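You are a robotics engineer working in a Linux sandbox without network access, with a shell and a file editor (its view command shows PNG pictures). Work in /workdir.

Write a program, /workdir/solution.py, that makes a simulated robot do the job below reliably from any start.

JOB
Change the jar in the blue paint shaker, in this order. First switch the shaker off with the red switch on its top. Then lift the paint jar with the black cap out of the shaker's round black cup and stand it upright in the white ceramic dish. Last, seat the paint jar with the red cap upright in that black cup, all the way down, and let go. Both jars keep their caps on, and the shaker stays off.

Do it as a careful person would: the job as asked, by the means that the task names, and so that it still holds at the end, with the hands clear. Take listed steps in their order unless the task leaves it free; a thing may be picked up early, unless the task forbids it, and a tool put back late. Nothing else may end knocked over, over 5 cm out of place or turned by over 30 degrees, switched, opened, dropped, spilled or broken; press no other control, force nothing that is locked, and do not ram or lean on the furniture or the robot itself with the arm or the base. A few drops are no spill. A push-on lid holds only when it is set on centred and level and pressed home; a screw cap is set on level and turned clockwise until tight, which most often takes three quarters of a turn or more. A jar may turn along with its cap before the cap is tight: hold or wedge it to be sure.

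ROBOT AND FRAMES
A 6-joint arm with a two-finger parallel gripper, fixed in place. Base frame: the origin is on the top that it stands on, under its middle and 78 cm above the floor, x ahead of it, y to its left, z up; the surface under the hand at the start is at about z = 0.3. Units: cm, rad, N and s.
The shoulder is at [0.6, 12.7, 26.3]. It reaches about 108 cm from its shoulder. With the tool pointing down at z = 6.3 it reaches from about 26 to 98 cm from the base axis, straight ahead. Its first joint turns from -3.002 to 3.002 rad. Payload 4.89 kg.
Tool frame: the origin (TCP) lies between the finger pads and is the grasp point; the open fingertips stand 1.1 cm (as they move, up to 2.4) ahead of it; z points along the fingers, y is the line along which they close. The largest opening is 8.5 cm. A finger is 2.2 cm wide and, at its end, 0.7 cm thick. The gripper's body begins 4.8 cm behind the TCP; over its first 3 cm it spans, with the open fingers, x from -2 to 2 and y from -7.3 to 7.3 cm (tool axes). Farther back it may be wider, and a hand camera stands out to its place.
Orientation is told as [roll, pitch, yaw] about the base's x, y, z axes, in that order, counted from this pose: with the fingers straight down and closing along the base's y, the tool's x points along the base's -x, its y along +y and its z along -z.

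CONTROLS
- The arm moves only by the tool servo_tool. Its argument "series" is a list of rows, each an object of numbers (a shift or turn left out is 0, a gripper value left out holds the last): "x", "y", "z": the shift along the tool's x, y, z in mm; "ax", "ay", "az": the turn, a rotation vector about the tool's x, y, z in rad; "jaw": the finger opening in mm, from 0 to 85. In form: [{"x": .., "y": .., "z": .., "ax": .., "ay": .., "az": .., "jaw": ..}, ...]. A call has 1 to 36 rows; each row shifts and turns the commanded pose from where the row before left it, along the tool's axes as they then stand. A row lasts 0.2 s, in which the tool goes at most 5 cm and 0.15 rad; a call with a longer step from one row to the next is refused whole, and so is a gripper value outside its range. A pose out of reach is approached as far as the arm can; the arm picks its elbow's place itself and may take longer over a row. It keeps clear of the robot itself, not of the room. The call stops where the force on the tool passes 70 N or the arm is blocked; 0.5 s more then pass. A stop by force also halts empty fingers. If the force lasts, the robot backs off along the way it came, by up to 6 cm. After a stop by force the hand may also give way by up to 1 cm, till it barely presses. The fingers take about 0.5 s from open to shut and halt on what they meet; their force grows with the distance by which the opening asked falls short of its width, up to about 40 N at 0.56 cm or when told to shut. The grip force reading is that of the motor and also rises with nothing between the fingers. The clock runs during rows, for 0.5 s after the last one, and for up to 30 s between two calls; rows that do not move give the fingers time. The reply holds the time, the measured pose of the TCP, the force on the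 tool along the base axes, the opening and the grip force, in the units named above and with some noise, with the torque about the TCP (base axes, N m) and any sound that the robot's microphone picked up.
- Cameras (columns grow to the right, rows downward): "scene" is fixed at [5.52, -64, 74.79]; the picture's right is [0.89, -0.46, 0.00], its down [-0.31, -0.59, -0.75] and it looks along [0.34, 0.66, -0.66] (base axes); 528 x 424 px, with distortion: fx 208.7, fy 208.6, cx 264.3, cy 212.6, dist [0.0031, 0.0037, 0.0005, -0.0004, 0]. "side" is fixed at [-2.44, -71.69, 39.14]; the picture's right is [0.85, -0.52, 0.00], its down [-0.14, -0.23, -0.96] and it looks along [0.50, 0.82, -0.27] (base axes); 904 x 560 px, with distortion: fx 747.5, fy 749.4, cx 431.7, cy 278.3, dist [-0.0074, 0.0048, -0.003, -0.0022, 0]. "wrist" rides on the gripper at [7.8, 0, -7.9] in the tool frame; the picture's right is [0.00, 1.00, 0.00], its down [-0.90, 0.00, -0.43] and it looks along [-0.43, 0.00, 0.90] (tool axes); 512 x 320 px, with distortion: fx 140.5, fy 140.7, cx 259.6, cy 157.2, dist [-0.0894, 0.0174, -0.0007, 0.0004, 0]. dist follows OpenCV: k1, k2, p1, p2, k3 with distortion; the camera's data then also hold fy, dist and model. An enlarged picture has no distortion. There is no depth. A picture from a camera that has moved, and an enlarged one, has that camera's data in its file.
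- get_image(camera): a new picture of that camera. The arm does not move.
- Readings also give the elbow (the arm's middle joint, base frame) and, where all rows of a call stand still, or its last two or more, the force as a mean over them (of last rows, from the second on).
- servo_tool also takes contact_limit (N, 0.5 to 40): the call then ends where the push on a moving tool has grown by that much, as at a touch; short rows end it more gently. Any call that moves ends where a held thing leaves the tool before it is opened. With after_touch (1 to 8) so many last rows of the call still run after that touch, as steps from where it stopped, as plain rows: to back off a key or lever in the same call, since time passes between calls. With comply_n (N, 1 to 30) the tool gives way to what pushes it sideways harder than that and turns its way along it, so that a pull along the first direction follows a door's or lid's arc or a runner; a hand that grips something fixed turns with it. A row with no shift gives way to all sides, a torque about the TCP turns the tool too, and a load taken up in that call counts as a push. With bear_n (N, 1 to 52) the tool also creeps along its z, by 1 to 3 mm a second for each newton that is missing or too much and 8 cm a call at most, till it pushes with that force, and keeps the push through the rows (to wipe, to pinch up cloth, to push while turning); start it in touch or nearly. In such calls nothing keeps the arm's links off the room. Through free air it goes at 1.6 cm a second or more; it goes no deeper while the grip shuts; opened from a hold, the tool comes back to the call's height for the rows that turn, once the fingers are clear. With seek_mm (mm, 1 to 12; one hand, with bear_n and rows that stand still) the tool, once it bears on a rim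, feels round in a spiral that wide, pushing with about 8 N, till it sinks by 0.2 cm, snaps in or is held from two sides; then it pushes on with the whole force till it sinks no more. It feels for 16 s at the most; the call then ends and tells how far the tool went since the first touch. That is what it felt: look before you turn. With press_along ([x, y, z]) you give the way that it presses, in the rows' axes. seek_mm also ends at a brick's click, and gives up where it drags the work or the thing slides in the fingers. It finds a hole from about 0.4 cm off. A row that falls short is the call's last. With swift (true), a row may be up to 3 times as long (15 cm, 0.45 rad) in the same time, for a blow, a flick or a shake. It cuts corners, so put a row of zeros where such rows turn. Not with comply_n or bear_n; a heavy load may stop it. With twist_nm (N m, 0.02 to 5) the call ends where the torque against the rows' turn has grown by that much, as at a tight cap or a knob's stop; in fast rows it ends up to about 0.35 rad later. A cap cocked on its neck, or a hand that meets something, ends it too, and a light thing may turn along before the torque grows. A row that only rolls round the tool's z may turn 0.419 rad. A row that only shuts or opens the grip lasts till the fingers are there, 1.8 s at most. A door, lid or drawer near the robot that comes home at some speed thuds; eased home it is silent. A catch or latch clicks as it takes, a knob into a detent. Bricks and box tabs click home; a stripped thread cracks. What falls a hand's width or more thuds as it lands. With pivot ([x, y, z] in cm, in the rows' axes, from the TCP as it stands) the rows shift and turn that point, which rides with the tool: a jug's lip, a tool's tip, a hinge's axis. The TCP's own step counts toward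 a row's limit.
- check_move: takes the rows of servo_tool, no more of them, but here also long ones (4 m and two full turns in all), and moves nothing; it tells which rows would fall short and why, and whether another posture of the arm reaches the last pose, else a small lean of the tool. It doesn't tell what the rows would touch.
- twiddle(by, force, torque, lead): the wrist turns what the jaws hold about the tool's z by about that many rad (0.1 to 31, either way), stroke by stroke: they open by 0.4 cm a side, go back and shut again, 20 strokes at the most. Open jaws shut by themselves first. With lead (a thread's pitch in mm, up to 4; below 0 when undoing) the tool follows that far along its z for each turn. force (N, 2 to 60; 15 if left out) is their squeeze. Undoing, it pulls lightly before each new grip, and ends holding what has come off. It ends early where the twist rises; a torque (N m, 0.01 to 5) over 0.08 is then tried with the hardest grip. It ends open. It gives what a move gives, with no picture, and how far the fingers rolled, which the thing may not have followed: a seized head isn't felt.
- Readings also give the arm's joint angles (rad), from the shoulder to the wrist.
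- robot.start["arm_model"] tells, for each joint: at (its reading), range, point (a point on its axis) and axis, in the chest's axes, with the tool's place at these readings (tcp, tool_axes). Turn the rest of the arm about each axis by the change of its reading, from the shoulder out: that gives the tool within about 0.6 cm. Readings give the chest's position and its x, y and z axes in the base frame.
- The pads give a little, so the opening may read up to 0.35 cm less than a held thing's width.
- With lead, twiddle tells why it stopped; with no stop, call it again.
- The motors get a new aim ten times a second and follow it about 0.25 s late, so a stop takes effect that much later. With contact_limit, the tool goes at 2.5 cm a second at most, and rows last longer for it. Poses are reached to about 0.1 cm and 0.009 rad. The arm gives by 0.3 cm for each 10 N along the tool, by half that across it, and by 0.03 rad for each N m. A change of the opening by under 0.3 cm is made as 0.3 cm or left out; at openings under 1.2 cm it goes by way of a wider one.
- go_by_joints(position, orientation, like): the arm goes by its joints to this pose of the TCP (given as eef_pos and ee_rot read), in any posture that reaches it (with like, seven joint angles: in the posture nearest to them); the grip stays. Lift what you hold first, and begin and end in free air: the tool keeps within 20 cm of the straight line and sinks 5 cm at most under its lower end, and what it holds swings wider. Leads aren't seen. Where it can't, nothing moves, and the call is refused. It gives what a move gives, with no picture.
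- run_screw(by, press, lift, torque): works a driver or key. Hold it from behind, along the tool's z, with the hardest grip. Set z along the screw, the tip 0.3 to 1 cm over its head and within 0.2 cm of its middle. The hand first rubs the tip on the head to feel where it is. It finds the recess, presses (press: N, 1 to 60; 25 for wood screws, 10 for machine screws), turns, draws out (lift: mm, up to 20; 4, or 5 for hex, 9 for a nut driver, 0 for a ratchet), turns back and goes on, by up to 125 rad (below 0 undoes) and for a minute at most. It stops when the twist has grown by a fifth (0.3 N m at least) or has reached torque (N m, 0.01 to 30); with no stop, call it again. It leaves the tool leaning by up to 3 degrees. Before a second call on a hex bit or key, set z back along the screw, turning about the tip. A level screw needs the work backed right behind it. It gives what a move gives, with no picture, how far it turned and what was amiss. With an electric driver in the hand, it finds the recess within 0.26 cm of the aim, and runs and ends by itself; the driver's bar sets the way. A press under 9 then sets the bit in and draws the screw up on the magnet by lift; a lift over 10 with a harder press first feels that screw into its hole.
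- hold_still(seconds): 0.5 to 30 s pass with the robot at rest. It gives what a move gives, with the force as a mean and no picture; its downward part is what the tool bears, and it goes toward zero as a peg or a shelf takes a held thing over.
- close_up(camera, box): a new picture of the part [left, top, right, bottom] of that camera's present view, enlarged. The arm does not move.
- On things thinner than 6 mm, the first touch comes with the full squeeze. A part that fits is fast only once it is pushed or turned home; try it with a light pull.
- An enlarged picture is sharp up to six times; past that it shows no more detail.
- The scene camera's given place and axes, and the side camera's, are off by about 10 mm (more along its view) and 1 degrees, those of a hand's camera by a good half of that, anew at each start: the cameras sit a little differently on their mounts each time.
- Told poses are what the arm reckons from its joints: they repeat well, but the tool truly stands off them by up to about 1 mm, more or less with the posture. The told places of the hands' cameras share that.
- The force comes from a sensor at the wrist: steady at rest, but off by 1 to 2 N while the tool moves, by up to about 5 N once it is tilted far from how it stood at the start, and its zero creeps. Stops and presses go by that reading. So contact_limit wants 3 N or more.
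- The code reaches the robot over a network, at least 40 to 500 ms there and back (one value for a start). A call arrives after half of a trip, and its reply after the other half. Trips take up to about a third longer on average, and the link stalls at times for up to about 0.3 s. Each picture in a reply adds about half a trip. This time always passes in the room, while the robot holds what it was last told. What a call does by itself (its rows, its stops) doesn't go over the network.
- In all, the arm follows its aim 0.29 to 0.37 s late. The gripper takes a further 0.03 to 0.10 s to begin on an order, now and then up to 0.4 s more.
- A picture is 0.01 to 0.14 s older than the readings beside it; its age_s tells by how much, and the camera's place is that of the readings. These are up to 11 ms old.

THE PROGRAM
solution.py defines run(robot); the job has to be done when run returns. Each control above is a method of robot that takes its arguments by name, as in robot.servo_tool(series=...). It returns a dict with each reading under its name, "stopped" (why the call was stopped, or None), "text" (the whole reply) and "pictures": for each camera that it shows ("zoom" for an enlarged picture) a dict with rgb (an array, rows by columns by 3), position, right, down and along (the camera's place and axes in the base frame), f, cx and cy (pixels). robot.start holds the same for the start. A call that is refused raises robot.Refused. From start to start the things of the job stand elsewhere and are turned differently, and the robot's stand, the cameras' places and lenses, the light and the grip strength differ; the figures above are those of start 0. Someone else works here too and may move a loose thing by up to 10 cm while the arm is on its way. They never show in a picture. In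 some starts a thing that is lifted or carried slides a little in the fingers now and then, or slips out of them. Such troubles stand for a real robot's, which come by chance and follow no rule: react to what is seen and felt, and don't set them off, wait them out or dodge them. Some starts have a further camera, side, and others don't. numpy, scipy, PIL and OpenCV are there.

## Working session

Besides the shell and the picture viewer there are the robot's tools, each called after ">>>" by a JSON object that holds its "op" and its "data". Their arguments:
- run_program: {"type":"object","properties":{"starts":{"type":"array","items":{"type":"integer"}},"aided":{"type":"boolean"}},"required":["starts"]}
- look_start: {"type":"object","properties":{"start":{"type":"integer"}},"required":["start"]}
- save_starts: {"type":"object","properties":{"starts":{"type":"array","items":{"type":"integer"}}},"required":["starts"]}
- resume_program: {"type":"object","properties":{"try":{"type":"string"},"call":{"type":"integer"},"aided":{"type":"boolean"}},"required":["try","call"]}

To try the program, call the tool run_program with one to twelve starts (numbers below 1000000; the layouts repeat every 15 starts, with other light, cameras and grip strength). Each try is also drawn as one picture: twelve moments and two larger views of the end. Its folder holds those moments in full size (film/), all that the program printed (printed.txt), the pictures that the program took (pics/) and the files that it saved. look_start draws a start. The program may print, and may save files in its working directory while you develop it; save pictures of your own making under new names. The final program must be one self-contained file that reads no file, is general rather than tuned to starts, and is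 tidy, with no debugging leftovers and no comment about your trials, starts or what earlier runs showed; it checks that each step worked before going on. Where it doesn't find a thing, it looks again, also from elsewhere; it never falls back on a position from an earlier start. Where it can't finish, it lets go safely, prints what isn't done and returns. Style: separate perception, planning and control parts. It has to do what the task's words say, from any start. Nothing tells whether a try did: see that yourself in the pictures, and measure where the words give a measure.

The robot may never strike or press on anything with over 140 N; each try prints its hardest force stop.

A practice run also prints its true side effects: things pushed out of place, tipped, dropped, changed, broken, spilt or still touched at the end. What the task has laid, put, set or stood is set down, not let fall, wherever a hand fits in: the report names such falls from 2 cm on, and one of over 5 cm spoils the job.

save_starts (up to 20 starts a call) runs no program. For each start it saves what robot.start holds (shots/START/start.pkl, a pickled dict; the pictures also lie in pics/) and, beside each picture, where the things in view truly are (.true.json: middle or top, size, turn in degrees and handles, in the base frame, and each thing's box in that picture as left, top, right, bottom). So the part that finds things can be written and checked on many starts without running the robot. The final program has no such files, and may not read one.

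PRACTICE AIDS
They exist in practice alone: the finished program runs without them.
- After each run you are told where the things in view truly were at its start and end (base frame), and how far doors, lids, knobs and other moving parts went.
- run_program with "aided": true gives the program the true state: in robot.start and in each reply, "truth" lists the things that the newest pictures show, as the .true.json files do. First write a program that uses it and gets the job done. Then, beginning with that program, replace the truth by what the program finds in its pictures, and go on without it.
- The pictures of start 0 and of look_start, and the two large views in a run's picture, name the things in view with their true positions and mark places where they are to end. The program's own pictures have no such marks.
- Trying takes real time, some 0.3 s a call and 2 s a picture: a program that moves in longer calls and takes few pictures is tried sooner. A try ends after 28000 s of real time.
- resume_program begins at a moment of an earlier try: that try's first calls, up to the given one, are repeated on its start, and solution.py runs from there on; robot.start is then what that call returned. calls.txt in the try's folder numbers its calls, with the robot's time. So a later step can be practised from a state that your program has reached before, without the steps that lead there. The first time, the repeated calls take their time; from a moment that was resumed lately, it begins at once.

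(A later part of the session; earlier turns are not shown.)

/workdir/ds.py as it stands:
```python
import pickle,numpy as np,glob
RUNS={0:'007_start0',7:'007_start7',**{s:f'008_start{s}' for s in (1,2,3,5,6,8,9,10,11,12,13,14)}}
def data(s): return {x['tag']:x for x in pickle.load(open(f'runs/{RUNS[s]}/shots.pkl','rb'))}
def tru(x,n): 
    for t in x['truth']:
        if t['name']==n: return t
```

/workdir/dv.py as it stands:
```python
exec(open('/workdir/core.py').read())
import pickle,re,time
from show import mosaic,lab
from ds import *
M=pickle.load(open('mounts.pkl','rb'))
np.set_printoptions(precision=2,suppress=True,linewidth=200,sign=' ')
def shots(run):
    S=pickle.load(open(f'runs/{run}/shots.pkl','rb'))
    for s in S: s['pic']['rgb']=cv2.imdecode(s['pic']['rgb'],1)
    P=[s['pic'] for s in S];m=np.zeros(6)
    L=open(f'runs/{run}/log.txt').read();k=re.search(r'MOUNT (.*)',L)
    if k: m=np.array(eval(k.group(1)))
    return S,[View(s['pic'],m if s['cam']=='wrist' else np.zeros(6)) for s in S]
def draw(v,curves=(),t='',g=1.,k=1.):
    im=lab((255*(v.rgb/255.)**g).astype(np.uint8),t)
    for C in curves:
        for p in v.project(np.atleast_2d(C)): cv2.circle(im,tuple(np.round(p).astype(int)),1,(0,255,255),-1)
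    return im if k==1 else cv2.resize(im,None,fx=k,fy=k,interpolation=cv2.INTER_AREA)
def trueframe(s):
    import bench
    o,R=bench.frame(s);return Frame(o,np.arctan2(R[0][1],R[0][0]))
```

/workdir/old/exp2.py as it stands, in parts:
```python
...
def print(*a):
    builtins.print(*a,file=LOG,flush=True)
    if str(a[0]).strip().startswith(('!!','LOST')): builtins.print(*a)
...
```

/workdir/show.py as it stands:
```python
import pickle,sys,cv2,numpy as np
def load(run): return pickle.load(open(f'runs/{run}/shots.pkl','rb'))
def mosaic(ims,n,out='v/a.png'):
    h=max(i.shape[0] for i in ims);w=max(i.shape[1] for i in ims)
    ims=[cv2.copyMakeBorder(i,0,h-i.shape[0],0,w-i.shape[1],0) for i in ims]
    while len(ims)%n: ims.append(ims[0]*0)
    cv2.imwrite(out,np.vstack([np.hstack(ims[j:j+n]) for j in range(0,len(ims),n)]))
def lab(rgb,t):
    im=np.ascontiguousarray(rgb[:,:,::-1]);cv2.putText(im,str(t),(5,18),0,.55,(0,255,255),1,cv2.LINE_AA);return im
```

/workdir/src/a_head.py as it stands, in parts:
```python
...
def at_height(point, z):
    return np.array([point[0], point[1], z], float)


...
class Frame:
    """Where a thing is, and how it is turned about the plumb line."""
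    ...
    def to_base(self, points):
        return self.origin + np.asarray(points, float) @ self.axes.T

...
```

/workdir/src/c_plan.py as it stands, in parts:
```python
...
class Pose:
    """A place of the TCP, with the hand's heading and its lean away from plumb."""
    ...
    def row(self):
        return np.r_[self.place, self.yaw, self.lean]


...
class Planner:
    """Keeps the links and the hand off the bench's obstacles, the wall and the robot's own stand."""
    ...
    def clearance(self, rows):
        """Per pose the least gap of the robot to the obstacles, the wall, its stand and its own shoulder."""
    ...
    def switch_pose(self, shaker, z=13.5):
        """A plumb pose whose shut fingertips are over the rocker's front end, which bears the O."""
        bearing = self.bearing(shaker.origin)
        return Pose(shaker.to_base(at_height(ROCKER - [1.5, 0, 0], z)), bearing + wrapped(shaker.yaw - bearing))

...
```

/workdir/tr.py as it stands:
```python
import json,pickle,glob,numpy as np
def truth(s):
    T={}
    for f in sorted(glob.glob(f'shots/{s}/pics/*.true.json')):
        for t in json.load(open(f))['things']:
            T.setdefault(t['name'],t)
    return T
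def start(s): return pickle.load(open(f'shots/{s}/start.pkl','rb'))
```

View /workdir/v/a.png

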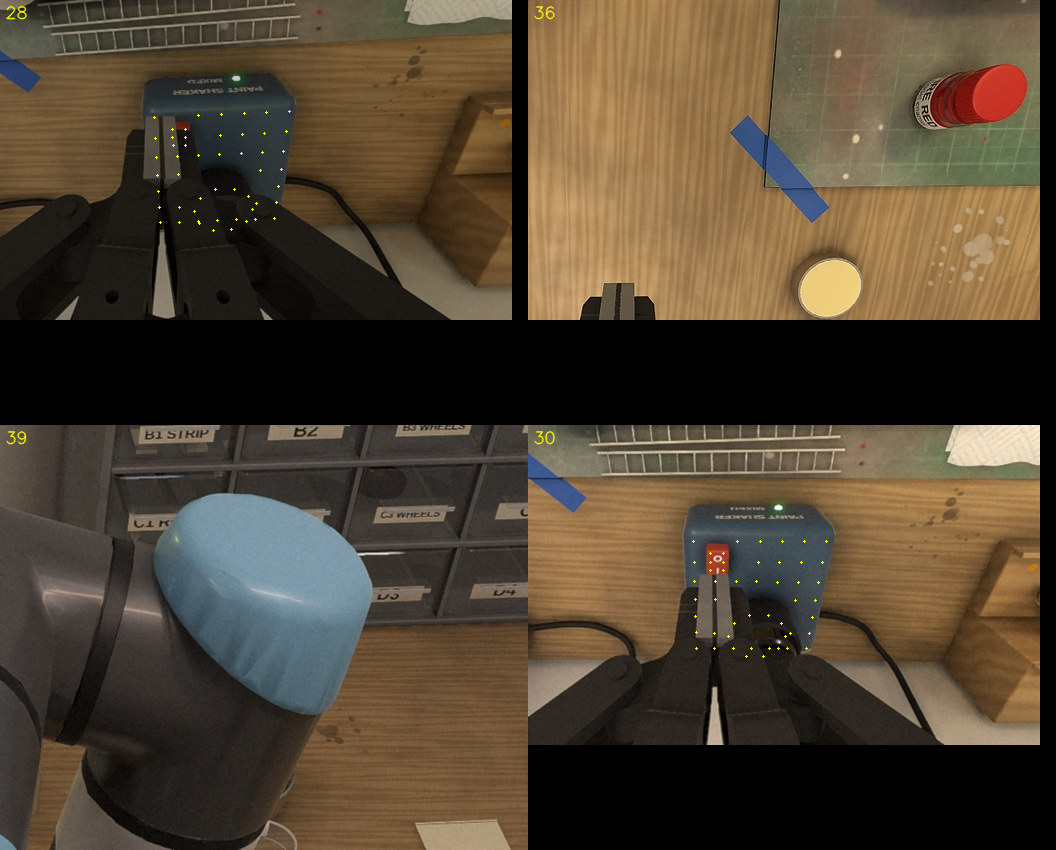

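```bash
cd /workdir; for s in 36 39 28; do grep fit_shaker runs/013_start$s/log.txt | awk '$NF+0>0.2' | head -3| cut -c1-100; done; cat > t22.py <<'E'
from dv import *
from tr import *
for s in (0,7,2):
  for du,dv_,dy in ((0,0,0),(2,0,0),(-2,0,0),(0,2,0),(0,-2,0),(0,0,.07),(0,0,-.07)):
    t=trueframe(s);f=Frame(t.to_base([du,dv_,0]),t.yaw+dy)
    pl=Planner(start(s),f);p=pl.switch_pose(f)
    print(s,du,dv_,dy,[np.array([pl.clearance(Pose(at_height(p.place,z),p.yaw+a,l).row())[0] for a in (-1.57,-.8,-.4,0,.4,.8,1.57)]).round(1) for z,l in ((13.5,0),(7.5,0),(13.5,.2))])
    if s: break
E
python t22.py
```

```text
    fit_shaker V1 [73.25 21.    4.  ] -> (F(75.18 22.28 45.6°), 0.877)
    fit_shaker V5 [76.   16.88  4.  ] -> (F(77.40 19.82 46.1°), 0.689)
    fit_shaker V7 [77.38 15.5   4.  ] -> (F(77.84 12.28 -70.2°), 0.793)
    fit_shaker V1 [73.25 21.    4.  ] -> (F(75.39 23.02 47.2°), 0.513)
    fit_shaker V3 [71.88 19.62  4.  ] -> (F(73.59 20.78 45.9°), 0.763)
    fit_shaker V5 [77.38 18.25  4.  ] -> (F(78.55 17.64 -90.2°), 0.321)
    fit_shaker V5 [73.25 18.25  4.  ] -> (F(74.93 20.50 41.9°), 0.505)
    fit_shaker V8 [77.38 18.25  4.  ] -> (F(76.48 16.35 -102.7°), 0.28)
    fit_shaker V23 [71.88 16.88  4.  ] -> (F(74.94 20.69 43.2°), 0.402)
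0 0 0 0 [array([ 1.,  1.,  1.,  1.,  1.,  1.,  1.]), array([ 2.,  2.,  2.,  2.,  2.,  2.,  2.]), array([-0.1,  0.5,  1. ,  1.5,  1.9,  2.1,  2.3])]
0 2 0 0 [array([ 1.8,  1.8,  1.8,  1.8,  1.8,  1.8,  1.8]), array([ 2.6,  2.6,  2.6,  2.6,  2.6,  2.6,  2.6]), array([ 0.6,  1.2,  1.6,  2.1,  2.5,  2.9,  3.1])]
0 -2 0 0 [array([ 0.3,  0.3,  0.3,  0.3,  0.3,  0.3,  0.3]), array([ 1.5,  1.5,  1.5,  1.5,  1.5,  1.5,  1.5]), array([-0.8, -0.2,  0.2,  0.7,  1.1,  1.4,  1.7])]
0 0 2 0 [array([ 2.2,  2.2,  2.2,  2.2,  2.2,  2.2,  2.2]), array([ 3.1,  3.1,  3.1,  3.1,  3.1,  3.1,  3.1]), array([ 1.2,  1.8,  2.2,  2.7,  3.1,  3.3,  3.5])]
0 0 -2 0 [array([-0.2, -0.2, -0.2, -0.2, -0.2, -0.2, -0.2]), array([ 0.9,  0.9,  0.9,  0.9,  0.9,  0.9,  0.9]), array([-1.3, -0.7, -0.2,  0.3,  0.7,  1. ,  1.2])]
0 0 0 0.07 [array([-2.4, -2.4, -2.4, -2.4, -2.4, -2.4, -2.4]), array([-0.8, -0.8, -0.8, -0.8, -0.8, -0.8, -0.8]), array([-3.7, -3.1, -2.6, -2.1, -1.7, -1.3, -0.7])]
0 0 0 -0.07 [array([ 4.7,  4.7,  4.7,  4.7,  4.7,  4.7,  4.7]), array([ 5.4,  5.4,  5.4,  5.4,  5.4,  5.4,  5.4]), array([ 3.6,  4.2,  4.6,  5.1,  5.5,  5.8,  5.9])]
7 0 0 0 [array([ 4.1,  4.1,  4.1,  4.1,  4.1,  4.1,  4.1]), array([ 4.9,  4.9,  4.9,  4.9,  4.9,  4.9,  4.9]), array([ 3.1,  3.7,  4.1,  4.6,  4.9,  5.2,  5.3])]
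2 0 0 0 [array([ 10.2,  10.7,  10.7,  10.3,  10.7,  10.7,  10.2]), array([ 10.2,  10.8,  10.7,  10.3,  10.7,  10.8,   9.4]), array([  9.7,   9.4,   9.5,  10.3,  11.4,  10.7,   9.3])]
```

```bash
cd /workdir; echo == 40; grep -B6 -A8 -m1 TROUBLE runs/013_start40/log.txt | cut -c1-130; echo == 41; grep -B5 -A6 -m1 TROUBLE runs/013_start41/log.txt | cut -c1-220; for s in 29 44 37; do echo == $s; awk '/^# (survey|switch_off|move_black_jar|set_in_dish|seat_red_jar|set_in_cup)/{printf "%s:%d ",$2,NR}' runs/013_start$s/log.txt; echo; done;  sed -n '/# sightings dish/,/# switch_off/p' runs/013_start44/log.txt | cut -c1-120 | head -60 | grep -v "^#" | cut -c1-90 | awk 'NR<46'
```

```text
== 40
# travel P(42.81 -69.76 14.86 y-0.91 l0.25)
  [72] servo 21  t 132.7 [43.01, -69.76, 14.81] F [-0.4, 0.7, -0.4] op 3.23 29.1   
    blobs V34 arr 5.5 [ 42.99 -69.99   4.  ] 22 -> [[ 42.99 -67.24   4.  ]]
    fit_shaker V35 [ 42.99 -67.24   4.  ] -> (F(43.11 -68.02 90.9°), 0.302)
# cup
    fit_cup V36 [ 43.11 -68.02   7.7 ] -> None
!! TROUBLE the cup is not to be seen
# back_off
# seat_red_jar
# set_in_cup
# approach shaker
# sightings shaker
# pose_over shaker F(43.11 -68.02 90.9°)
# pose_over shaker F(43.11 -68.02 90.9°)
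# travel P(43.12 -67.72 14.86 y-1.60 l0.25)
== 41
# sightings shaker
# pose_over shaker F(75.81 23.37 45.6°)
# pose_over shaker F(75.81 23.37 45.6°)
# travel P(76.06 23.21 14.86 y2.59 l0.25)
  [76] servo 25  t 128.2 [61.84, -12.7, 14.85] F [0.8, 0.3, 0.3] op 0.0 19.3 stopped in row 6: the held thing left the tool; the commanded pose is now the measured one  
!! TROUBLE the jar slipped out of the fingers
# back_off
  [77] hold_ 0  t 131.2 [61.84, -12.69, 14.85] F [0.9, -0.1, -0.2] op 0.0 19.3   
  [78] servo 3  t 133.1 [61.84, -12.69, 14.85] F [0.3, 0.1, -0.4] op 5.44 0.1   
# seat_red_jar
# pick_up red
# approach red jar
== 29
survey:2 switch_off:72 move_black_jar:95 set_in_dish:111 seat_red_jar:148 set_in_cup:164 
== 44
survey:2 switch_off:93 move_black_jar:116 set_in_dish:132 seat_red_jar:169 set_in_cup:185 
== 37
survey:2 switch_off:46 move_black_jar:83 set_in_dish:99 seat_red_jar:137 set_in_cup:153 
    circles V18 5 [0.  0.  2.5] 100 -> [[  0.83 -44.17   2.5 ] [ 86.67 -27.5    2.5 ] [ 74
    circles V19 5 [  0.83 -44.17   2.5 ] 9 2 -> [[  0.58 -44.     2.5 ]]
    fit_rim V19 [  0.58 -44.     2.5 ] 3.14 0.5 -> None
    fit_dish V19 [  0.83 -44.17   2.5 ] -> None
    circles V20 5 [ 86.67 -27.5    2.5 ] 9 2 -> [[ 86.42 -27.75   2.5 ]]
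    fit_dish V20 [ 86.67 -27.5    2.5 ] -> None
    circles V21 5 [ 74.17 -29.17   2.5 ] 9 2 -> [[ 73.92 -29.     2.5 ] [ 68.92 -29.42   2
    fit_rim V21 [ 73.92 -29.     2.5 ] 3.14 0.5 -> None
    fit_dish V21 [ 74.17 -29.17   2.5 ] -> None
    circles V22 5 [0.  0.  2.5] 100 -> [[ 43.75 -72.92   2.5 ] [ 43.33 -20.83   2.5 ] [ 65
    circles V23 5 [ 43.75 -72.92   2.5 ] 9 2 -> [[ 43.5  -73.17   2.5 ]]
    fit_dish V23 [ 43.75 -72.92   2.5 ] -> None
    circles V24 5 [ 43.33 -20.83   2.5 ] 9 2 -> [[ 43.5  -21.08   2.5 ]]
    fit_rim V24 [ 43.5  -21.08   2.5 ] 3.14 0.5 -> None
    fit_dish V24 [ 43.33 -20.83   2.5 ] -> None
    circles V25 5 [ 65.42 -88.33   2.5 ] 9 2 -> [[ 65.58 -88.58   2.5 ]]
    fit_dish V25 [ 65.42 -88.33   2.5 ] -> None
    circles V26 5 [0.  0.  2.5] 100 -> [[ 37.5    8.75   2.5 ] [ 65.   -19.58   2.5 ] [ 43
    circles V27 5 [37.5   8.75  2.5 ] 9 2 -> [[37.67  8.92  2.5 ]]
    fit_rim V27 [37.67  8.92  2.5 ] 3.14 0.5 -> None
    fit_dish V27 [37.5   8.75  2.5 ] -> None
    circles V28 5 [ 65.   -19.58   2.5 ] 9 2 -> [[ 65.17 -19.42   2.5 ]]
    fit_dish V28 [ 65.   -19.58   2.5 ] -> None
    circles V29 5 [43.33  4.17  2.5 ] 9 2 -> [[43.08  4.33  2.5 ] [38.08  8.08  2.5 ]]
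    fit_rim V29 [38.08  8.08  2.5 ] 3.14 0.5 -> None
    fit_dish V29 [43.33  4.17  2.5 ] -> None
  [58] servo 12  t 82.0 [48.03, -24.18, 23.97] F [-0.3, -0.8, -0.5] op 8.5 0.1   
    circles V30 5 [0.  0.  2.5] 100 -> [[ 87.08 -32.5    2.5 ] [  0.42 -44.17   2.5 ] [ 47
    circles V31 5 [ 87.08 -32.5    2.5 ] 9 2 -> [[ 86.83 -31.92   2.5 ]]
    fit_dish V31 [ 87.08 -32.5    2.5 ] -> None
    circles V32 5 [  0.42 -44.17   2.5 ] 9 2 -> [[  0.58 -44.42   2.5 ] [  3.92 -42.33   2
    fit_rim V32 [  0.58 -44.42   2.5 ] 3.14 0.5 -> None
    fit_dish V32 [  0.42 -44.17   2.5 ] -> None
    circles V33 5 [ 47.5  -31.25   2.5 ] 9 2 -> [[ 47.67 -31.08   2.5 ]]
    fit_rim V33 [ 47.67 -31.08   2.5 ] 3.14 0.5 -> None
    fit_dish V33 [ 47.5  -31.25   2.5 ] -> None
    circles V34 5 [0.  0.  2.5] 100 -> [[ 39.58   5.42   2.5 ] [ 85.42 -25.83   2.5 ] [ 43
    circles V35 5 [39.58  5.42  2.5 ] 9 2 -> [[39.75  5.58  2.5 ]]
    fit_rim V35 [39.75  5.58  2.5 ] 3.14 0.5 -> [39.59  5.3   0.4 ]
    fit_dish V35 [39.58  5.42  2.5 ] -> [39.59  5.3   0.4 ]
    blobs V36 arr 1.75 [0.   0.   4.77] 100 -> [[ 31.69 -26.5    4.77] [ 75.44 -24.75   4.
    fit_cap V37 red [ 31.69 -26.5    4.77] 2 0 -> [ 31.38 -26.85   5.52]
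  [90] servo 34  t 128.9 [39.24, 4.99, 14.91] F [-0.6, -0.7, -0.7] op 3.2 43.2   
    circles V46 5 [39.59  5.3   2.5 ] 22 -> [[39.67  4.97  2.5 ] [39.26 20.8   2.5 ]]
    circles V47 5 [39.67  4.97  2.5 ] 9 2 -> [[39.84  5.14  2.5 ]]
```

```bash
cd /workdir; cat > t19.py <<'E'
from dv import *
ims=[]
S,V=shots('013_start40');L=open('runs/013_start40/log.txt').read()
n=int(re.search(r'fit_cup V(\d+) .*-> None',L).group(1));ims.append(draw(V[n],[],'40 %d'%n,g=.7))
S,V=shots('013_start41');L=open('runs/013_start41/log.txt').read()
k=int(re.search(r'TROUBLE[\s\S]*? V(\d+)',L).group(1))
for n in (k,k+1,k+2):
    ims.append(draw(V[n],[],'41 %d'%n));print([t for t in S[n]['truth'] if 'red paint' in t['name']][:1])
mosaic(ims,2)
E
python t19.py
```

```text
[{'name': 'red paint jar', 'centre': [54.9, -12.3, 2.1], 'size': [3.5, 3.5, 4.4], 'yaw': 55.0, 'tilt': 90, 'foot_top_z': [0.2, 3.9]}]
[{'name': 'red paint jar', 'centre': [54.9, -12.3, 2.1], 'size': [3.5, 3.5, 4.4], 'yaw': 55.0, 'tilt': 90, 'foot_top_z': [0.2, 3.9]}]
[{'name': 'red paint jar', 'centre': [54.9, -12.3, 2.1], 'size': [3.5, 3.5, 4.4], 'yaw': 55.0, 'tilt': 90, 'foot_top_z': [0.2, 3.9]}]
```

View /workdir/v/a.png

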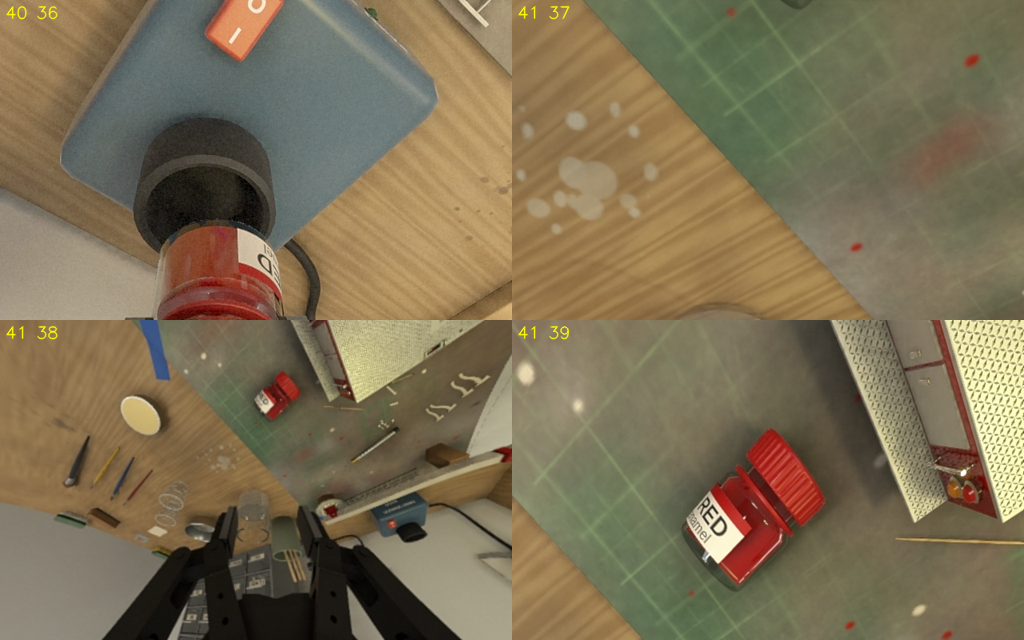

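```bash
cd /workdir && cat src/a_head.py && cat mk.sh ed.py dv.py && wc -l src/*.py
```

```text
"""Changes the jar in the paint shaker.

Switches the shaker off, moves the black-capped jar from its cup to the dish and seats the
red-capped jar in the cup. Lengths are in cm and angles in rad. The shaker's frame has its
origin on the bench under the cup, its x toward the shaker's back and its z up.
"""
from contextlib import suppress
from functools import partial
from itertools import combinations, islice

import cv2
import numpy as np
from numpy.linalg import norm
from scipy.ndimage import maximum_filter
from scipy.optimize import least_squares
from scipy.sparse import coo_matrix
from scipy.sparse.csgraph import dijkstra
from scipy.spatial.transform import Rotation

UP = np.array([0.0, 0.0, 1.0])

# Shapes of the things.
HOUSING = np.array([[-7.1, -5.0, 0.0], [3.9, 5.0, 4.8]])
ROCKER = np.array([-5.05, -2.7, 5.3])
CUP_FLOOR, CUP_RIM = 5.6, 7.7
JAR_HEIGHT, JAR_RADIUS, CAP_RADIUS = 4.77, 1.75, 1.58
JAR_BANDS = ((1.66, 1.43), (1.75, 2.86), (1.78, 4.32))  # radius, and depth under the cap's top
DISH_FLOOR, DISH_RIM, DISH_RADIUS = 0.4, 2.5, 5.0

# The bench, in the shaker's frame.
WALL_BEHIND_SHAKER = 11.0
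OPEN_BENCH = np.array([[-65.0, -30.0, 0.0], [-25.0, 25.0, 0.0]])

# The robot: its stand in the base frame, how near its wrist may fold to its shoulder, and
# capsules round the hand and a held jar in the tool's frame.
STAND = np.array([[-10.5, -21.5, 0.0], [16.0, 12.0, 10.8]])
FOLD_LIMIT = 15.2
HAND_PARTS = [((3.7, 0, -11.5), (8.5, 0, -9.4), 2.4), ((-5, 0, -8), (-5, 0, -10.5), 2.2),
              ((0, -5.2, -5.5), (0, 5.2, -5.5), 2.2), ((0, -3.2, -1), (0, 3.2, -1), 1.6),
              ((0, 0, 1), (0.9, 0, 4), 1.9)]

# How a jar is held and carried.
GRIP_POINT = np.array([0.0, 0.0, 1.2])
GRIP_BELOW_TOP = 0.8
GRIP_LEAN = 0.25
CARRY_HEIGHT = 13.7
JAW_OPEN_MM = 54


class Trouble(Exception):
    """A part of the job did not go as it should."""


def unit(v):
    v = np.asarray(v, float)
    return v / norm(v, axis=-1, keepdims=True)


def wrapped(angle):
    return (angle + np.pi) % (2 * np.pi) - np.pi


def at_height(point, z):
    return np.array([point[0], point[1], z], float)


def apart(a, b):
    """The level distance of two points."""
    return np.hypot(a[0] - b[0], a[1] - b[1])


def lattice(low, high, counts):
    return np.stack(np.meshgrid(*map(np.linspace, low, high, counts)), -1).reshape(-1, len(low))


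def ring(radius, start=0.0, end=2 * np.pi, count=60):
    """Points of a level arc about the origin."""
    turn = start + (end - start) * (np.arange(count) + 0.5) / count
    return radius * np.stack([np.cos(turn), np.sin(turn), 0 * turn], -1)


class Frame:
    """Where a thing is, and how it is turned about the plumb line."""

    def __init__(self, origin, yaw=0.0):
        self.origin, self.yaw = np.array(origin, float), yaw
        self.axes = Rotation.from_euler("z", yaw).as_matrix()

    def to_base(self, points):
        return self.origin + np.asarray(points, float) @ self.axes.T

    def from_base(self, points):
        return (points - self.origin) @ self.axes
#!/bin/sh
cd /workdir; cat src/a_head.py src/b_see.py src/c_plan.py src/d_act.py > core.py
for x in "$@"; do :; done
cat core.py "$@" > solution.py; python -c "import ast;ast.parse(open('solution.py').read())"; wc -l core.py
def sub(f,a,b):
    s=open(f).read();assert a in s,(f,a);open(f,'w').write(s.replace(a,b,1))
def cut(f,a,b,new):
    s=open(f).read();i=s.index(a);j=s.index(b,i) if b else len(s);open(f,'w').write(s[:i]+new+s[j:])
H,S,P,A=('/workdir/src/%s.py'%n for n in('a_head','b_see','c_plan','d_act'))
exec(open('/workdir/core.py').read())
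import pickle,re,time
from show import mosaic,lab
from ds import *
M=pickle.load(open('mounts.pkl','rb'))
np.set_printoptions(precision=2,suppress=True,linewidth=200,sign=' ')
def shots(run):
    S=pickle.load(open(f'runs/{run}/shots.pkl','rb'))
    for s in S: s['pic']['rgb']=cv2.imdecode(s['pic']['rgb'],1)
    P=[s['pic'] for s in S];m=np.zeros(6)
    L=open(f'runs/{run}/log.txt').read();k=re.search(r'MOUNT (.*)',L)
    if k: m=np.array(eval(k.group(1)))
    return S,[View(s['pic'],m if s['cam']=='wrist' else np.zeros(6)) for s in S]
def draw(v,curves=(),t='',g=1.,k=1.):
    im=lab((255*(v.rgb/255.)**g).astype(np.uint8),t)
    for C in curves:
        for p in v.project(np.atleast_2d(C)): cv2.circle(im,tuple(np.round(p).astype(int)),1,(0,255,255),-1)
    return im if k==1 else cv2.resize(im,None,fx=k,fy=k,interpolation=cv2.INTER_AREA)
def trueframe(s):
    import bench
    o,R=bench.frame(s);return Frame(o,np.arctan2(R[0][1],R[0][0]))
   93 src/a_head.py
  372 src/b_see.py
  221 src/c_plan.py
  385 src/d_act.py
   58 src/z_dev.py
 1129 total
```

```bash
cd /workdir && cat src/b_see.py
```

```text
# ---------------------------------------------------------------- perception

class View:
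    """A picture with the geometry of its camera; mount is a correction in the camera's own axes."""

    def __init__(self, picture, mount=(0.0,) * 6):
        self.rgb = np.ascontiguousarray(picture["rgb"])
        self.size = np.array(self.rgb.shape[1::-1])
        told = np.array([picture["right"], picture["down"], picture["along"]], float).T
        self.place = picture["position"] + told @ mount[:3]
        self.axes = told @ Rotation.from_rotvec(mount[3:]).as_matrix()
        self.focal = np.array([picture["f"], picture.get("fy", picture["f"])])
        self.middle = np.array([picture["cx"], picture["cy"]]) - 0.5
        self.dist = np.array(picture.get("dist", np.zeros(5)), float)

    def project(self, points):
        local = (points - self.place) @ self.axes
        x, y = np.moveaxis(local[..., :2] / np.maximum(local[..., 2:], 1e-3), -1, 0)
        k1, k2, p1, p2, k3 = self.dist
        rr = np.minimum(x * x + y * y, 9.0)
        radial = 1 + rr * (k1 + rr * (k2 + rr * k3))
        bent = [x * radial + 2 * p1 * x * y + p2 * (rr + 2 * x * x),
                y * radial + p1 * (rr + 2 * y * y) + 2 * p2 * x * y]
        return np.clip(np.stack(bent, -1) * self.focal + self.middle, -9999, 9999)

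    def sees(self, points, margin=0):
        pixels = self.project(points)
        return ((pixels >= margin) & (pixels <= self.size - 1 - margin)).all(-1)

    def sample(self, image, points):
        """The image's values where a list or a table of points falls."""
        pixels = self.project(points).astype(np.float32)
        values = cv2.remap(image, pixels.reshape(len(pixels), -1, 2), None, cv2.INTER_LINEAR)
        return values.reshape(pixels.shape[:-1] + image.shape[2:])

    def log_colour(self, blur):
        return np.log(cv2.GaussianBlur(self.rgb.astype(np.float32), (0, 0), blur) + 10)

    def facing(self, point):
        """Axes at a point: level and toward the camera, across that, and up."""
        toward = unit(at_height(self.place - point, 0) + [1e-6, 0, 0])
        return np.c_[toward, np.cross(UP, toward), UP]

    def silhouette(self, points, count):
        """Points spread evenly along the outline of a convex body, given points of its surface."""
        pixels = self.project(points)
        hull = cv2.convexHull(pixels.astype(np.float32), returnPoints=False)[:, 0]
        hull = np.r_[hull, hull[0]]
        run = np.r_[0, np.cumsum(norm(np.diff(pixels[hull], axis=0), axis=1))]
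        even = np.linspace(0, run[-1], count, endpoint=False)
        return np.array([np.interp(even, run, column) for column in points[hull].T]).T


class Edges:
    """Tells how well outlines follow the colour steps in a view."""

    def __init__(self, view, blur):
        self.view, self.reach, self.image = view, 1.2 * blur, view.log_colour(blur)

    def score(self, outlines):
        """A value from 0 to 1 for each case; an outline is a table of points with a row for each case."""
        return np.concatenate([self._steps(outline) for outline in outlines], axis=1).mean(1)

    def _steps(self, outline):
        pixels = self.view.project(outline)
        along = np.gradient(pixels, axis=1)
        across = self.reach * along[..., ::-1] * [1, -1] / (norm(along, axis=-1, keepdims=True) + 1e-9)
        a, b = (cv2.remap(self.image, (pixels + side * across).astype(np.float32), None, cv2.INTER_LINEAR,
                          borderMode=cv2.BORDER_REPLICATE) for side in (1, -1))
        step = norm(a - b, axis=-1)
        return step / (step + 0.2) * ((pixels > 0) & (pixels < self.view.size - 1)).all(-1)


def best_of(score, rows):
    values = np.concatenate([score(part) for part in np.array_split(rows, len(rows) // 4000 + 1)])
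    return rows[np.argmax(values)], values.max()


def climb(score, guess, span, counts=9, rounds=5):
    """The best parameters near a guess and their score, by ever finer grids; score takes rows of them."""
    best, span = np.array(guess, float), np.array(span, float)
    for _ in range(rounds):
        counts = np.where(span > 0, counts, 1)
        best, value = best_of(score, lattice(best - span, best + span, counts))
        span, counts = span * 2.2 / np.maximum(counts - 1, 1), 5
    return best, value


def tints(view):
    """For each pixel, how much it looks like each of the job's colours."""
    def ramp(values, low, high):
        return np.clip((values - low) / (high - low), 0, 1).astype(np.float32)

    r, g, b = np.moveaxis(view.log_colour(0.7), -1, 0)
    return {"blue": ramp(b - r, -0.05, 0.15) * ramp(b - g, 0.45, 0.3),
            "red": ramp(r - g, 0.4, 0.65) * ramp(g - b, 0.85, 0.6),
            "black": ramp(np.maximum(r, b) - np.percentile(r, 80), -0.45, -0.7) * ramp(r - g, 0.85, 0.6)}


def level_grid(middle, half, pitch):
    """A square table of points in the level plane through middle."""
    ticks = np.arange(-half, half + pitch / 2, pitch)
    x, y = np.meshgrid(ticks, ticks)
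    return np.stack([x, y, 0 * x], -1) + middle


def peaks(values, grid, least, count):
    """The places of the highest local maxima, best first."""
    found = (values == maximum_filter(values, 11)) & (values > least)
    return grid[found][np.argsort(-values[found])[:count]]


def correlate(values, kernel):
    return cv2.filter2D(values.astype(np.float32), -1, kernel.astype(np.float32), borderType=cv2.BORDER_CONSTANT)


def blobs(view, tint, radius, middle, half, count):
    """Places on middle's level where a tinted disc of about this radius stands out."""
    grid = level_grid(middle, half, radius / 4)
    plan, seen = view.sample(tint, grid), view.sees(grid)
    reach = norm(level_grid(0, 7, 1), axis=-1)
    inner, outer = (correlate(plan * seen, mask) / np.maximum(correlate(seen, mask), 0.6 * mask.sum())
                    for mask in (reach <= 3.6, (reach > 5) & (reach <= 7)))
    return peaks(inner - outer, grid, 0.2, count)


def circles(view, radius, middle, half, count):
    """Places on middle's level round which edges follow a circle of this radius."""
    grid = level_grid(middle, half, radius / 12)
    plan = np.log(cv2.GaussianBlur(view.sample(view.rgb, grid).astype(np.float32), (0, 0), 1.0) + 10)
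    slope = np.gradient(plan, axis=1) + 1j * np.gradient(plan, axis=0)
    field = (slope ** 2).sum(-1) / ((abs(slope) ** 2).sum(-1) + 0.05 ** 2) * view.sees(grid, 3)
    spoke = level_grid(0, 14, 1) @ [1, 1j, 0]
    band = np.clip(1.5 - abs(abs(spoke) - 12), 0, 1)
    kernel = np.exp(2j * np.angle(spoke)) * band / band.sum()
    return peaks(correlate(field.real, kernel.real) + correlate(field.imag, kernel.imag), grid, 0.35, count)


def placed(points, rows):
    """Points of a thing's own frame in the base frame, once for each row of (x, y, yaw)."""
    flat = (points[:, 0] + 1j * points[:, 1]) * np.exp(1j * rows[:, 2:3]) + rows[:, :1] + 1j * rows[:, 1:2]
    return np.stack([flat.real, flat.imag, np.broadcast_to(points[:, 2], flat.shape)], -1)


def shared_specks(first, second, grid):
    """Rays, each in its camera's axes, to specks that both views show near the grid's level."""
    def texture(view):
        grey = np.log(view.sample(view.rgb, grid).astype(np.float32).mean(2) + 10)
        band = cv2.GaussianBlur(grey, (0, 0), 1.2) - cv2.GaussianBlur(grey, (0, 0), 8)
        return (128 + 120 * np.tanh(5 * band)).astype(np.uint8)

    def flow(source, target, cells):
        return cv2.calcOpticalFlowPyrLK(source, target, cells, None, winSize=(21, 21), maxLevel=4)[0]

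    a, b = texture(first), texture(second)
    shared = (first.sees(grid, 15) & second.sees(grid, 15)).astype(np.uint8)
    corners = cv2.goodFeaturesToTrack(a, 250, 0.03, 10, mask=shared, blockSize=7)
    if corners is None:
        return np.zeros((2, 0, 3))
    found = flow(a, b, corners)
    good = norm(flow(b, a, found) - corners, axis=2)[:, 0] < 0.5
    steps = np.array([grid[0, 1], grid[1, 0]]) - grid[0, 0]
    return [(grid[0, 0] + cells[good, 0] @ steps - view.place) @ view.axes
            for view, cells in ((first, corners), (second, found))]


def fit_mount(pictures, spot):
    """How the wrist camera sits off its told place, from views of one spot; None if they disagree."""
    grid, mount = level_grid(spot, 18, 0.07), np.zeros(6)
    pairs = list(combinations(range(len(pictures)), 2))

    def misses(trial, specks):
        views = [View(picture, trial) for picture in pictures]
        gaps = [unit(np.cross(a @ views[i].axes.T, b @ views[j].axes.T)) @ (views[i].place - views[j].place)
                for (i, j), (a, b) in zip(pairs, specks)]
        return np.concatenate(gaps + [trial / [30, 30, 30, 0.6, 0.6, 0.6]])

    for _ in range(3):
        specks = [shared_specks(View(pictures[i], mount), View(pictures[j], mount), grid) for i, j in pairs]
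        fit = least_squares(misses, mount, args=(specks,), loss="cauchy", f_scale=0.03,
                            x_scale=[1, 1, 1, 0.03, 0.03, 0.03])
        mount = fit.x
    return mount if np.sum(abs(fit.fun) < 0.05) > max(60, 0.4 * len(fit.fun)) else None


def fit_shaker(view, guess):
    """The shaker's frame in a close-up, and how far its blue top, red rocker and black cup agree with it."""
    tint = tints(view)
    top = lattice((-6.2, -4.2, 4.7), (3.0, 4.2, 4.7), (7, 7, 1))
    parts = {"blue": top[(norm(top[:, :2], axis=1) > 2.9) & (norm(top - ROCKER, axis=1) > 1.6)],
             "red": ROCKER + lattice((-0.6, -0.4, 0), (0.6, 0.4, 0), (3, 2, 1)),
             "black": ring(1.9, count=10) + 6.5 * UP}

    def shares(rows):
        return np.array([view.sample(tint[name], placed(points, rows)).mean(1) for name, points in parts.items()])

    cases = lattice((-5, -5, -np.pi), (5, 5, np.pi), (21, 21, 49)) + at_height(guess, 0)
    best = best_of(lambda rows: [2, 1, 1] @ shares(rows), cases)[0]
    ball = np.vstack([ring(0.7 * np.cos(a), count=16) + 0.7 * np.sin(a) * UP for a in np.linspace(-1.5, 1.5, 9)])
    housing = (lattice(HOUSING[0] + 0.7, HOUSING[1] - 0.7, (2, 2, 2))[:, None] + ball).reshape(-1, 3)
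    rocker = ROCKER + lattice((-1.0, -0.62, -0.5), (1.0, 0.62, 0.1), (2, 2, 2))
    for blur, span in ((3.0, (0.9, 0.9, 0.15)), (1.3, (0.25, 0.25, 0.04))):
        edges, frame = Edges(view, blur), Frame(at_height(best, 0), best[2])
        outlines = [frame.from_base(view.silhouette(frame.to_base(body), count))
                    for body, count in ((housing, 80), (rocker, 20))]
        best = climb(lambda rows: edges.score([placed(line, rows) for line in outlines]), best, span, rounds=4)[0]
    return Frame(at_height(best, 0), best[2]), shares(best[None]).prod()


def fit_cup(view, guess):
    """The middle of the cup's mouth, from the near sides of its rim and its foot; None if they don't show."""
    axes, edges = view.facing(guess), Edges(view, 1.2)
    arcs = [(ring(radius, -half, half, count) + z * UP) @ axes.T for radius, z, half, count in
            ((2.33, CUP_RIM, 1.9, 40), (1.95, CUP_RIM, 1.5, 30), (2.33, 5.33, 1.3, 30))]
    best, fit = climb(lambda rows: edges.score([arc + rows[:, None] for arc in arcs]),
                      at_height(guess, 0), (0.7, 0.7, 0), 29)
    return at_height(best, CUP_RIM) if fit > 0.3 else None


def cap_skin(view, top):
    """Points about a cap's top: on its near wall, and on the top itself, which glare may pale."""
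    wall = np.vstack([ring(CAP_RADIUS, -0.9, 0.9, 10) - drop * UP for drop in (0.4, 0.8)])
    return np.vstack([wall @ view.facing(top).T, ring(1.2, count=14)])


def fit_cap(view, colour, guess, aside, rise):
    """The middle of a level cap's top within aside of the guess's ray and rise of its height, or None."""
    axes = view.facing(guess)
    axes[:, 2] = (view.place - guess) / (view.place - guess)[2]
    rim, skin, tint = ring(CAP_RADIUS), cap_skin(view, guess), tints(view)[colour]

    def score(edges, rows):
        tops = (guess + rows @ axes.T)[:, None]
        return edges.score([tops + rim]) + 0.3 * view.sample(tint, tops + skin).mean(1)

    coarse, fine = Edges(view, 2.2), Edges(view, 1.2)
    span = np.array([aside, aside, rise])
    best = climb(partial(score, coarse), np.zeros(3), span, 2 * (span / [0.2, 0.2, 0.6]).astype(int) + 3, 2)[0]
    top = guess + axes @ climb(partial(score, fine), best, (0.15, 0.15, 0.5), 7)[0]
    on, inside, outside = fine.score([top + np.array([1, 0.85, 1.15])[:, None, None] * rim])
    return top if on - (inside + outside) / 2 > 0.2 and view.sample(tint, top + skin).mean() > 0.53 else None


def fit_held_jar(view, guess, hinge):
    """The middle of a gripped jar's top and the jar's axis; it can tip only about the level hinge."""
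    axes = np.c_[np.cross(hinge, UP), hinge, UP]
    to_near_side = view.facing(guess).T @ axes
    outlines = [ring(CAP_RADIUS, count=48)] + [(ring(radius, -1.2, 1.2, 20) - drop * UP) @ to_near_side
                                               for radius, drop in JAR_BANDS]

    def score(edges, rows):
        tipped = Rotation.from_rotvec(rows[:, 3:] * [0, -1, 0]).as_matrix()
        fit = edges.score([guess + (line @ tipped + rows[:, None, :3]) @ axes.T for line in outlines])
        return fit - 0.15 * abs(rows[:, 3])

    coarse, fine = Edges(view, 2.5), Edges(view, 1.2)
    rough = [climb(partial(score, coarse), (0, 0, -0.7, 0), span, (9, 5, 15, 9), 2)[0]
             for span in ((0.6, 0.3, 1.4, 0), (0.8, 0.3, 1.4, 0.4))]
    fits = [climb(partial(score, fine), row, (0.25, 0.1, 0.25, 0.05), 7, 4) for row in rough]
    best = max(fits, key=lambda fit: fit[1])[0]
    return guess + axes @ best[:3], Rotation.from_rotvec(best[3] * hinge).apply(UP)


def fit_slide(view, top):
    """How far a cap whose top was at that place has since slid down in the fingers."""
    edges, rim = Edges(view, 1.5), ring(CAP_RADIUS)
    return top[2] - climb(lambda rows: edges.score([rows[:, None] + rim]), top - 0.8 * UP, (0.1, 0.1, 1.2), (3, 3, 25))[0][2]


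def fit_rim(view, guess, half_arc, span):
    """The middle of the dish's floor, if the part of its rim toward the camera shows; else None."""
    edges, arc = Edges(view, 1.5), ring(DISH_RADIUS, -half_arc, half_arc) @ view.facing(guess).T
    best, fit = climb(lambda rows: edges.score([rows[:, None] + arc]), at_height(guess, DISH_RIM), (span, span, 0), 15)
    return at_height(best, DISH_FLOOR) if fit > 0.62 else None


def fit_dish(view, guess):
    """The middle of the dish's floor in a close-up, if a white bowl of its size is there; else None."""
    colour = view.log_colour(1.0)
    for middle in circles(view, DISH_RADIUS, at_height(guess, DISH_RIM), 9, 2):
        r, g, b = np.percentile(view.sample(colour, np.vstack([ring(3.2), ring(4.0)]) + middle - UP), 65, axis=0)
        around = np.median(view.sample(colour, ring(7.5) + at_height(middle, 0))[:, 2])
        if -0.5 < b - r < 0.15 and abs(r - g) < 0.22 and b > around + 0.05:
            return fit_rim(view, middle, np.pi, 0.5)
    return None


class Eyes:
    """Takes pictures and finds the job's things in them; a finder yields what it finds, likeliest first."""

    def __init__(self, robot, arm):
        self.robot, self.arm = robot, arm
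        self.cameras = sorted(robot.start["pictures"], key=lambda name: name != "wrist")
        self.mounts = {camera: np.zeros(6) for camera in self.cameras}
        wrist = View(robot.start["pictures"]["wrist"])
        self.wrist_in_tool = arm.in_tool(wrist.place), arm.axes.T @ wrist.axes

    def look(self, camera="wrist"):
        return View(self.robot.get_image(camera=camera)["pictures"][camera], self.mounts[camera])

    def enlarged(self, point, half, camera="wrist"):
        """An enlarged picture that shows the room for about half cm above and below a point."""
        picture = dict(self.robot.start["pictures"][camera])
        if camera == "wrist":
            place, axes = self.wrist_in_tool
            picture["position"] = self.arm.in_base(place)
            picture["right"], picture["down"], picture["along"] = (self.arm.axes @ axes).T
        view = View(picture, self.mounts[camera])
        share = 2.2 * half * view.focal[1] / norm(point - view.place) / view.size[1]
        reach = np.clip(share, 1 / 6, 1) * view.size / 2
        middle = np.clip(view.project(point), reach, view.size - reach)
        box = [int(round(side)) for side in np.r_[middle - reach, middle + reach]]
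        return self.robot.close_up(camera=camera, box=box)["pictures"]["zoom"]

    def close_up(self, point, half, camera="wrist"):
        return View(self.enlarged(point, half, camera), self.mounts[camera])

    @staticmethod
    def _area(near, z):
        """Middle and half width of the level square to search: round a thing's last place, or all within reach."""
        return (z * UP, 100) if near is None else (at_height(near.origin, z), 22)

    def weighed_shakers(self, camera, near=None):
        """The shaker's frame, with a weight for how sure its place is."""
        view = self.look(camera)
        for place in blobs(view, tints(view)["blue"], 5.5, *self._area(near, 4), count=4):
            frame, fit = fit_shaker(self.close_up(place + UP, 9, camera), place)
            if fit > 0.2:
                sight = view.place - place
                yield frame, (fit * sight[2] / (sight @ sight)) ** 2

    def shakers(self, camera, near=None):
        return (frame for frame, _ in self.weighed_shakers(camera, near))

    def cup(self, shaker):
        return fit_cup(self.close_up(shaker.to_base(7 * UP), 4.5), shaker.to_base(CUP_RIM * UP))

    def dishes(self, camera, near=None):
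        for place in circles(self.look(camera), DISH_RADIUS, *self._area(near, DISH_RIM), count=3):
            middle = fit_dish(self.close_up(place, 10, camera), place)
            if middle is not None:
                yield Frame(middle)

    def cap(self, colour, guess):
        """The top of a standing jar that is expected close under the hand."""
        return fit_cap(self.close_up(guess - UP, 4.5), colour, guess, 1.0, 1.2)

    def jars(self, colour, camera, near=None):
        """Standing jars, each as a frame at the middle of its top."""
        top = None if near is None else self.cap(colour, near.origin)
        if top is not None:
            yield Frame(top)
        view = self.look(camera)
        for z in (JAR_HEIGHT, CUP_FLOOR + JAR_HEIGHT):
            for place in blobs(view, tints(view)[colour], JAR_RADIUS, *self._area(near, z), count=3):
                top = fit_cap(self.close_up(place, 5, camera), colour, place, 2.0, 0 if near is None else 2.8)
                if top is not None:
                    yield Frame(top)

    def held_jar(self, colour):
        """The foot and the axis of the jar in the fingers."""
        guess = self.arm.in_base(GRIP_POINT) + GRIP_BELOW_TOP * UP
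        view = self.close_up(guess - 2.5 * UP, 4.5)
        top, axis = fit_held_jar(view, guess, unit(at_height(self.arm.axes[:, 1], 0)))
        if view.sample(tints(view)[colour], top + cap_skin(view, top)).mean() < 0.3:
            return None
        return top - JAR_HEIGHT * axis, axis

    def slide(self, top):
        return fit_slide(self.close_up(top - UP, 4.5), top)
```

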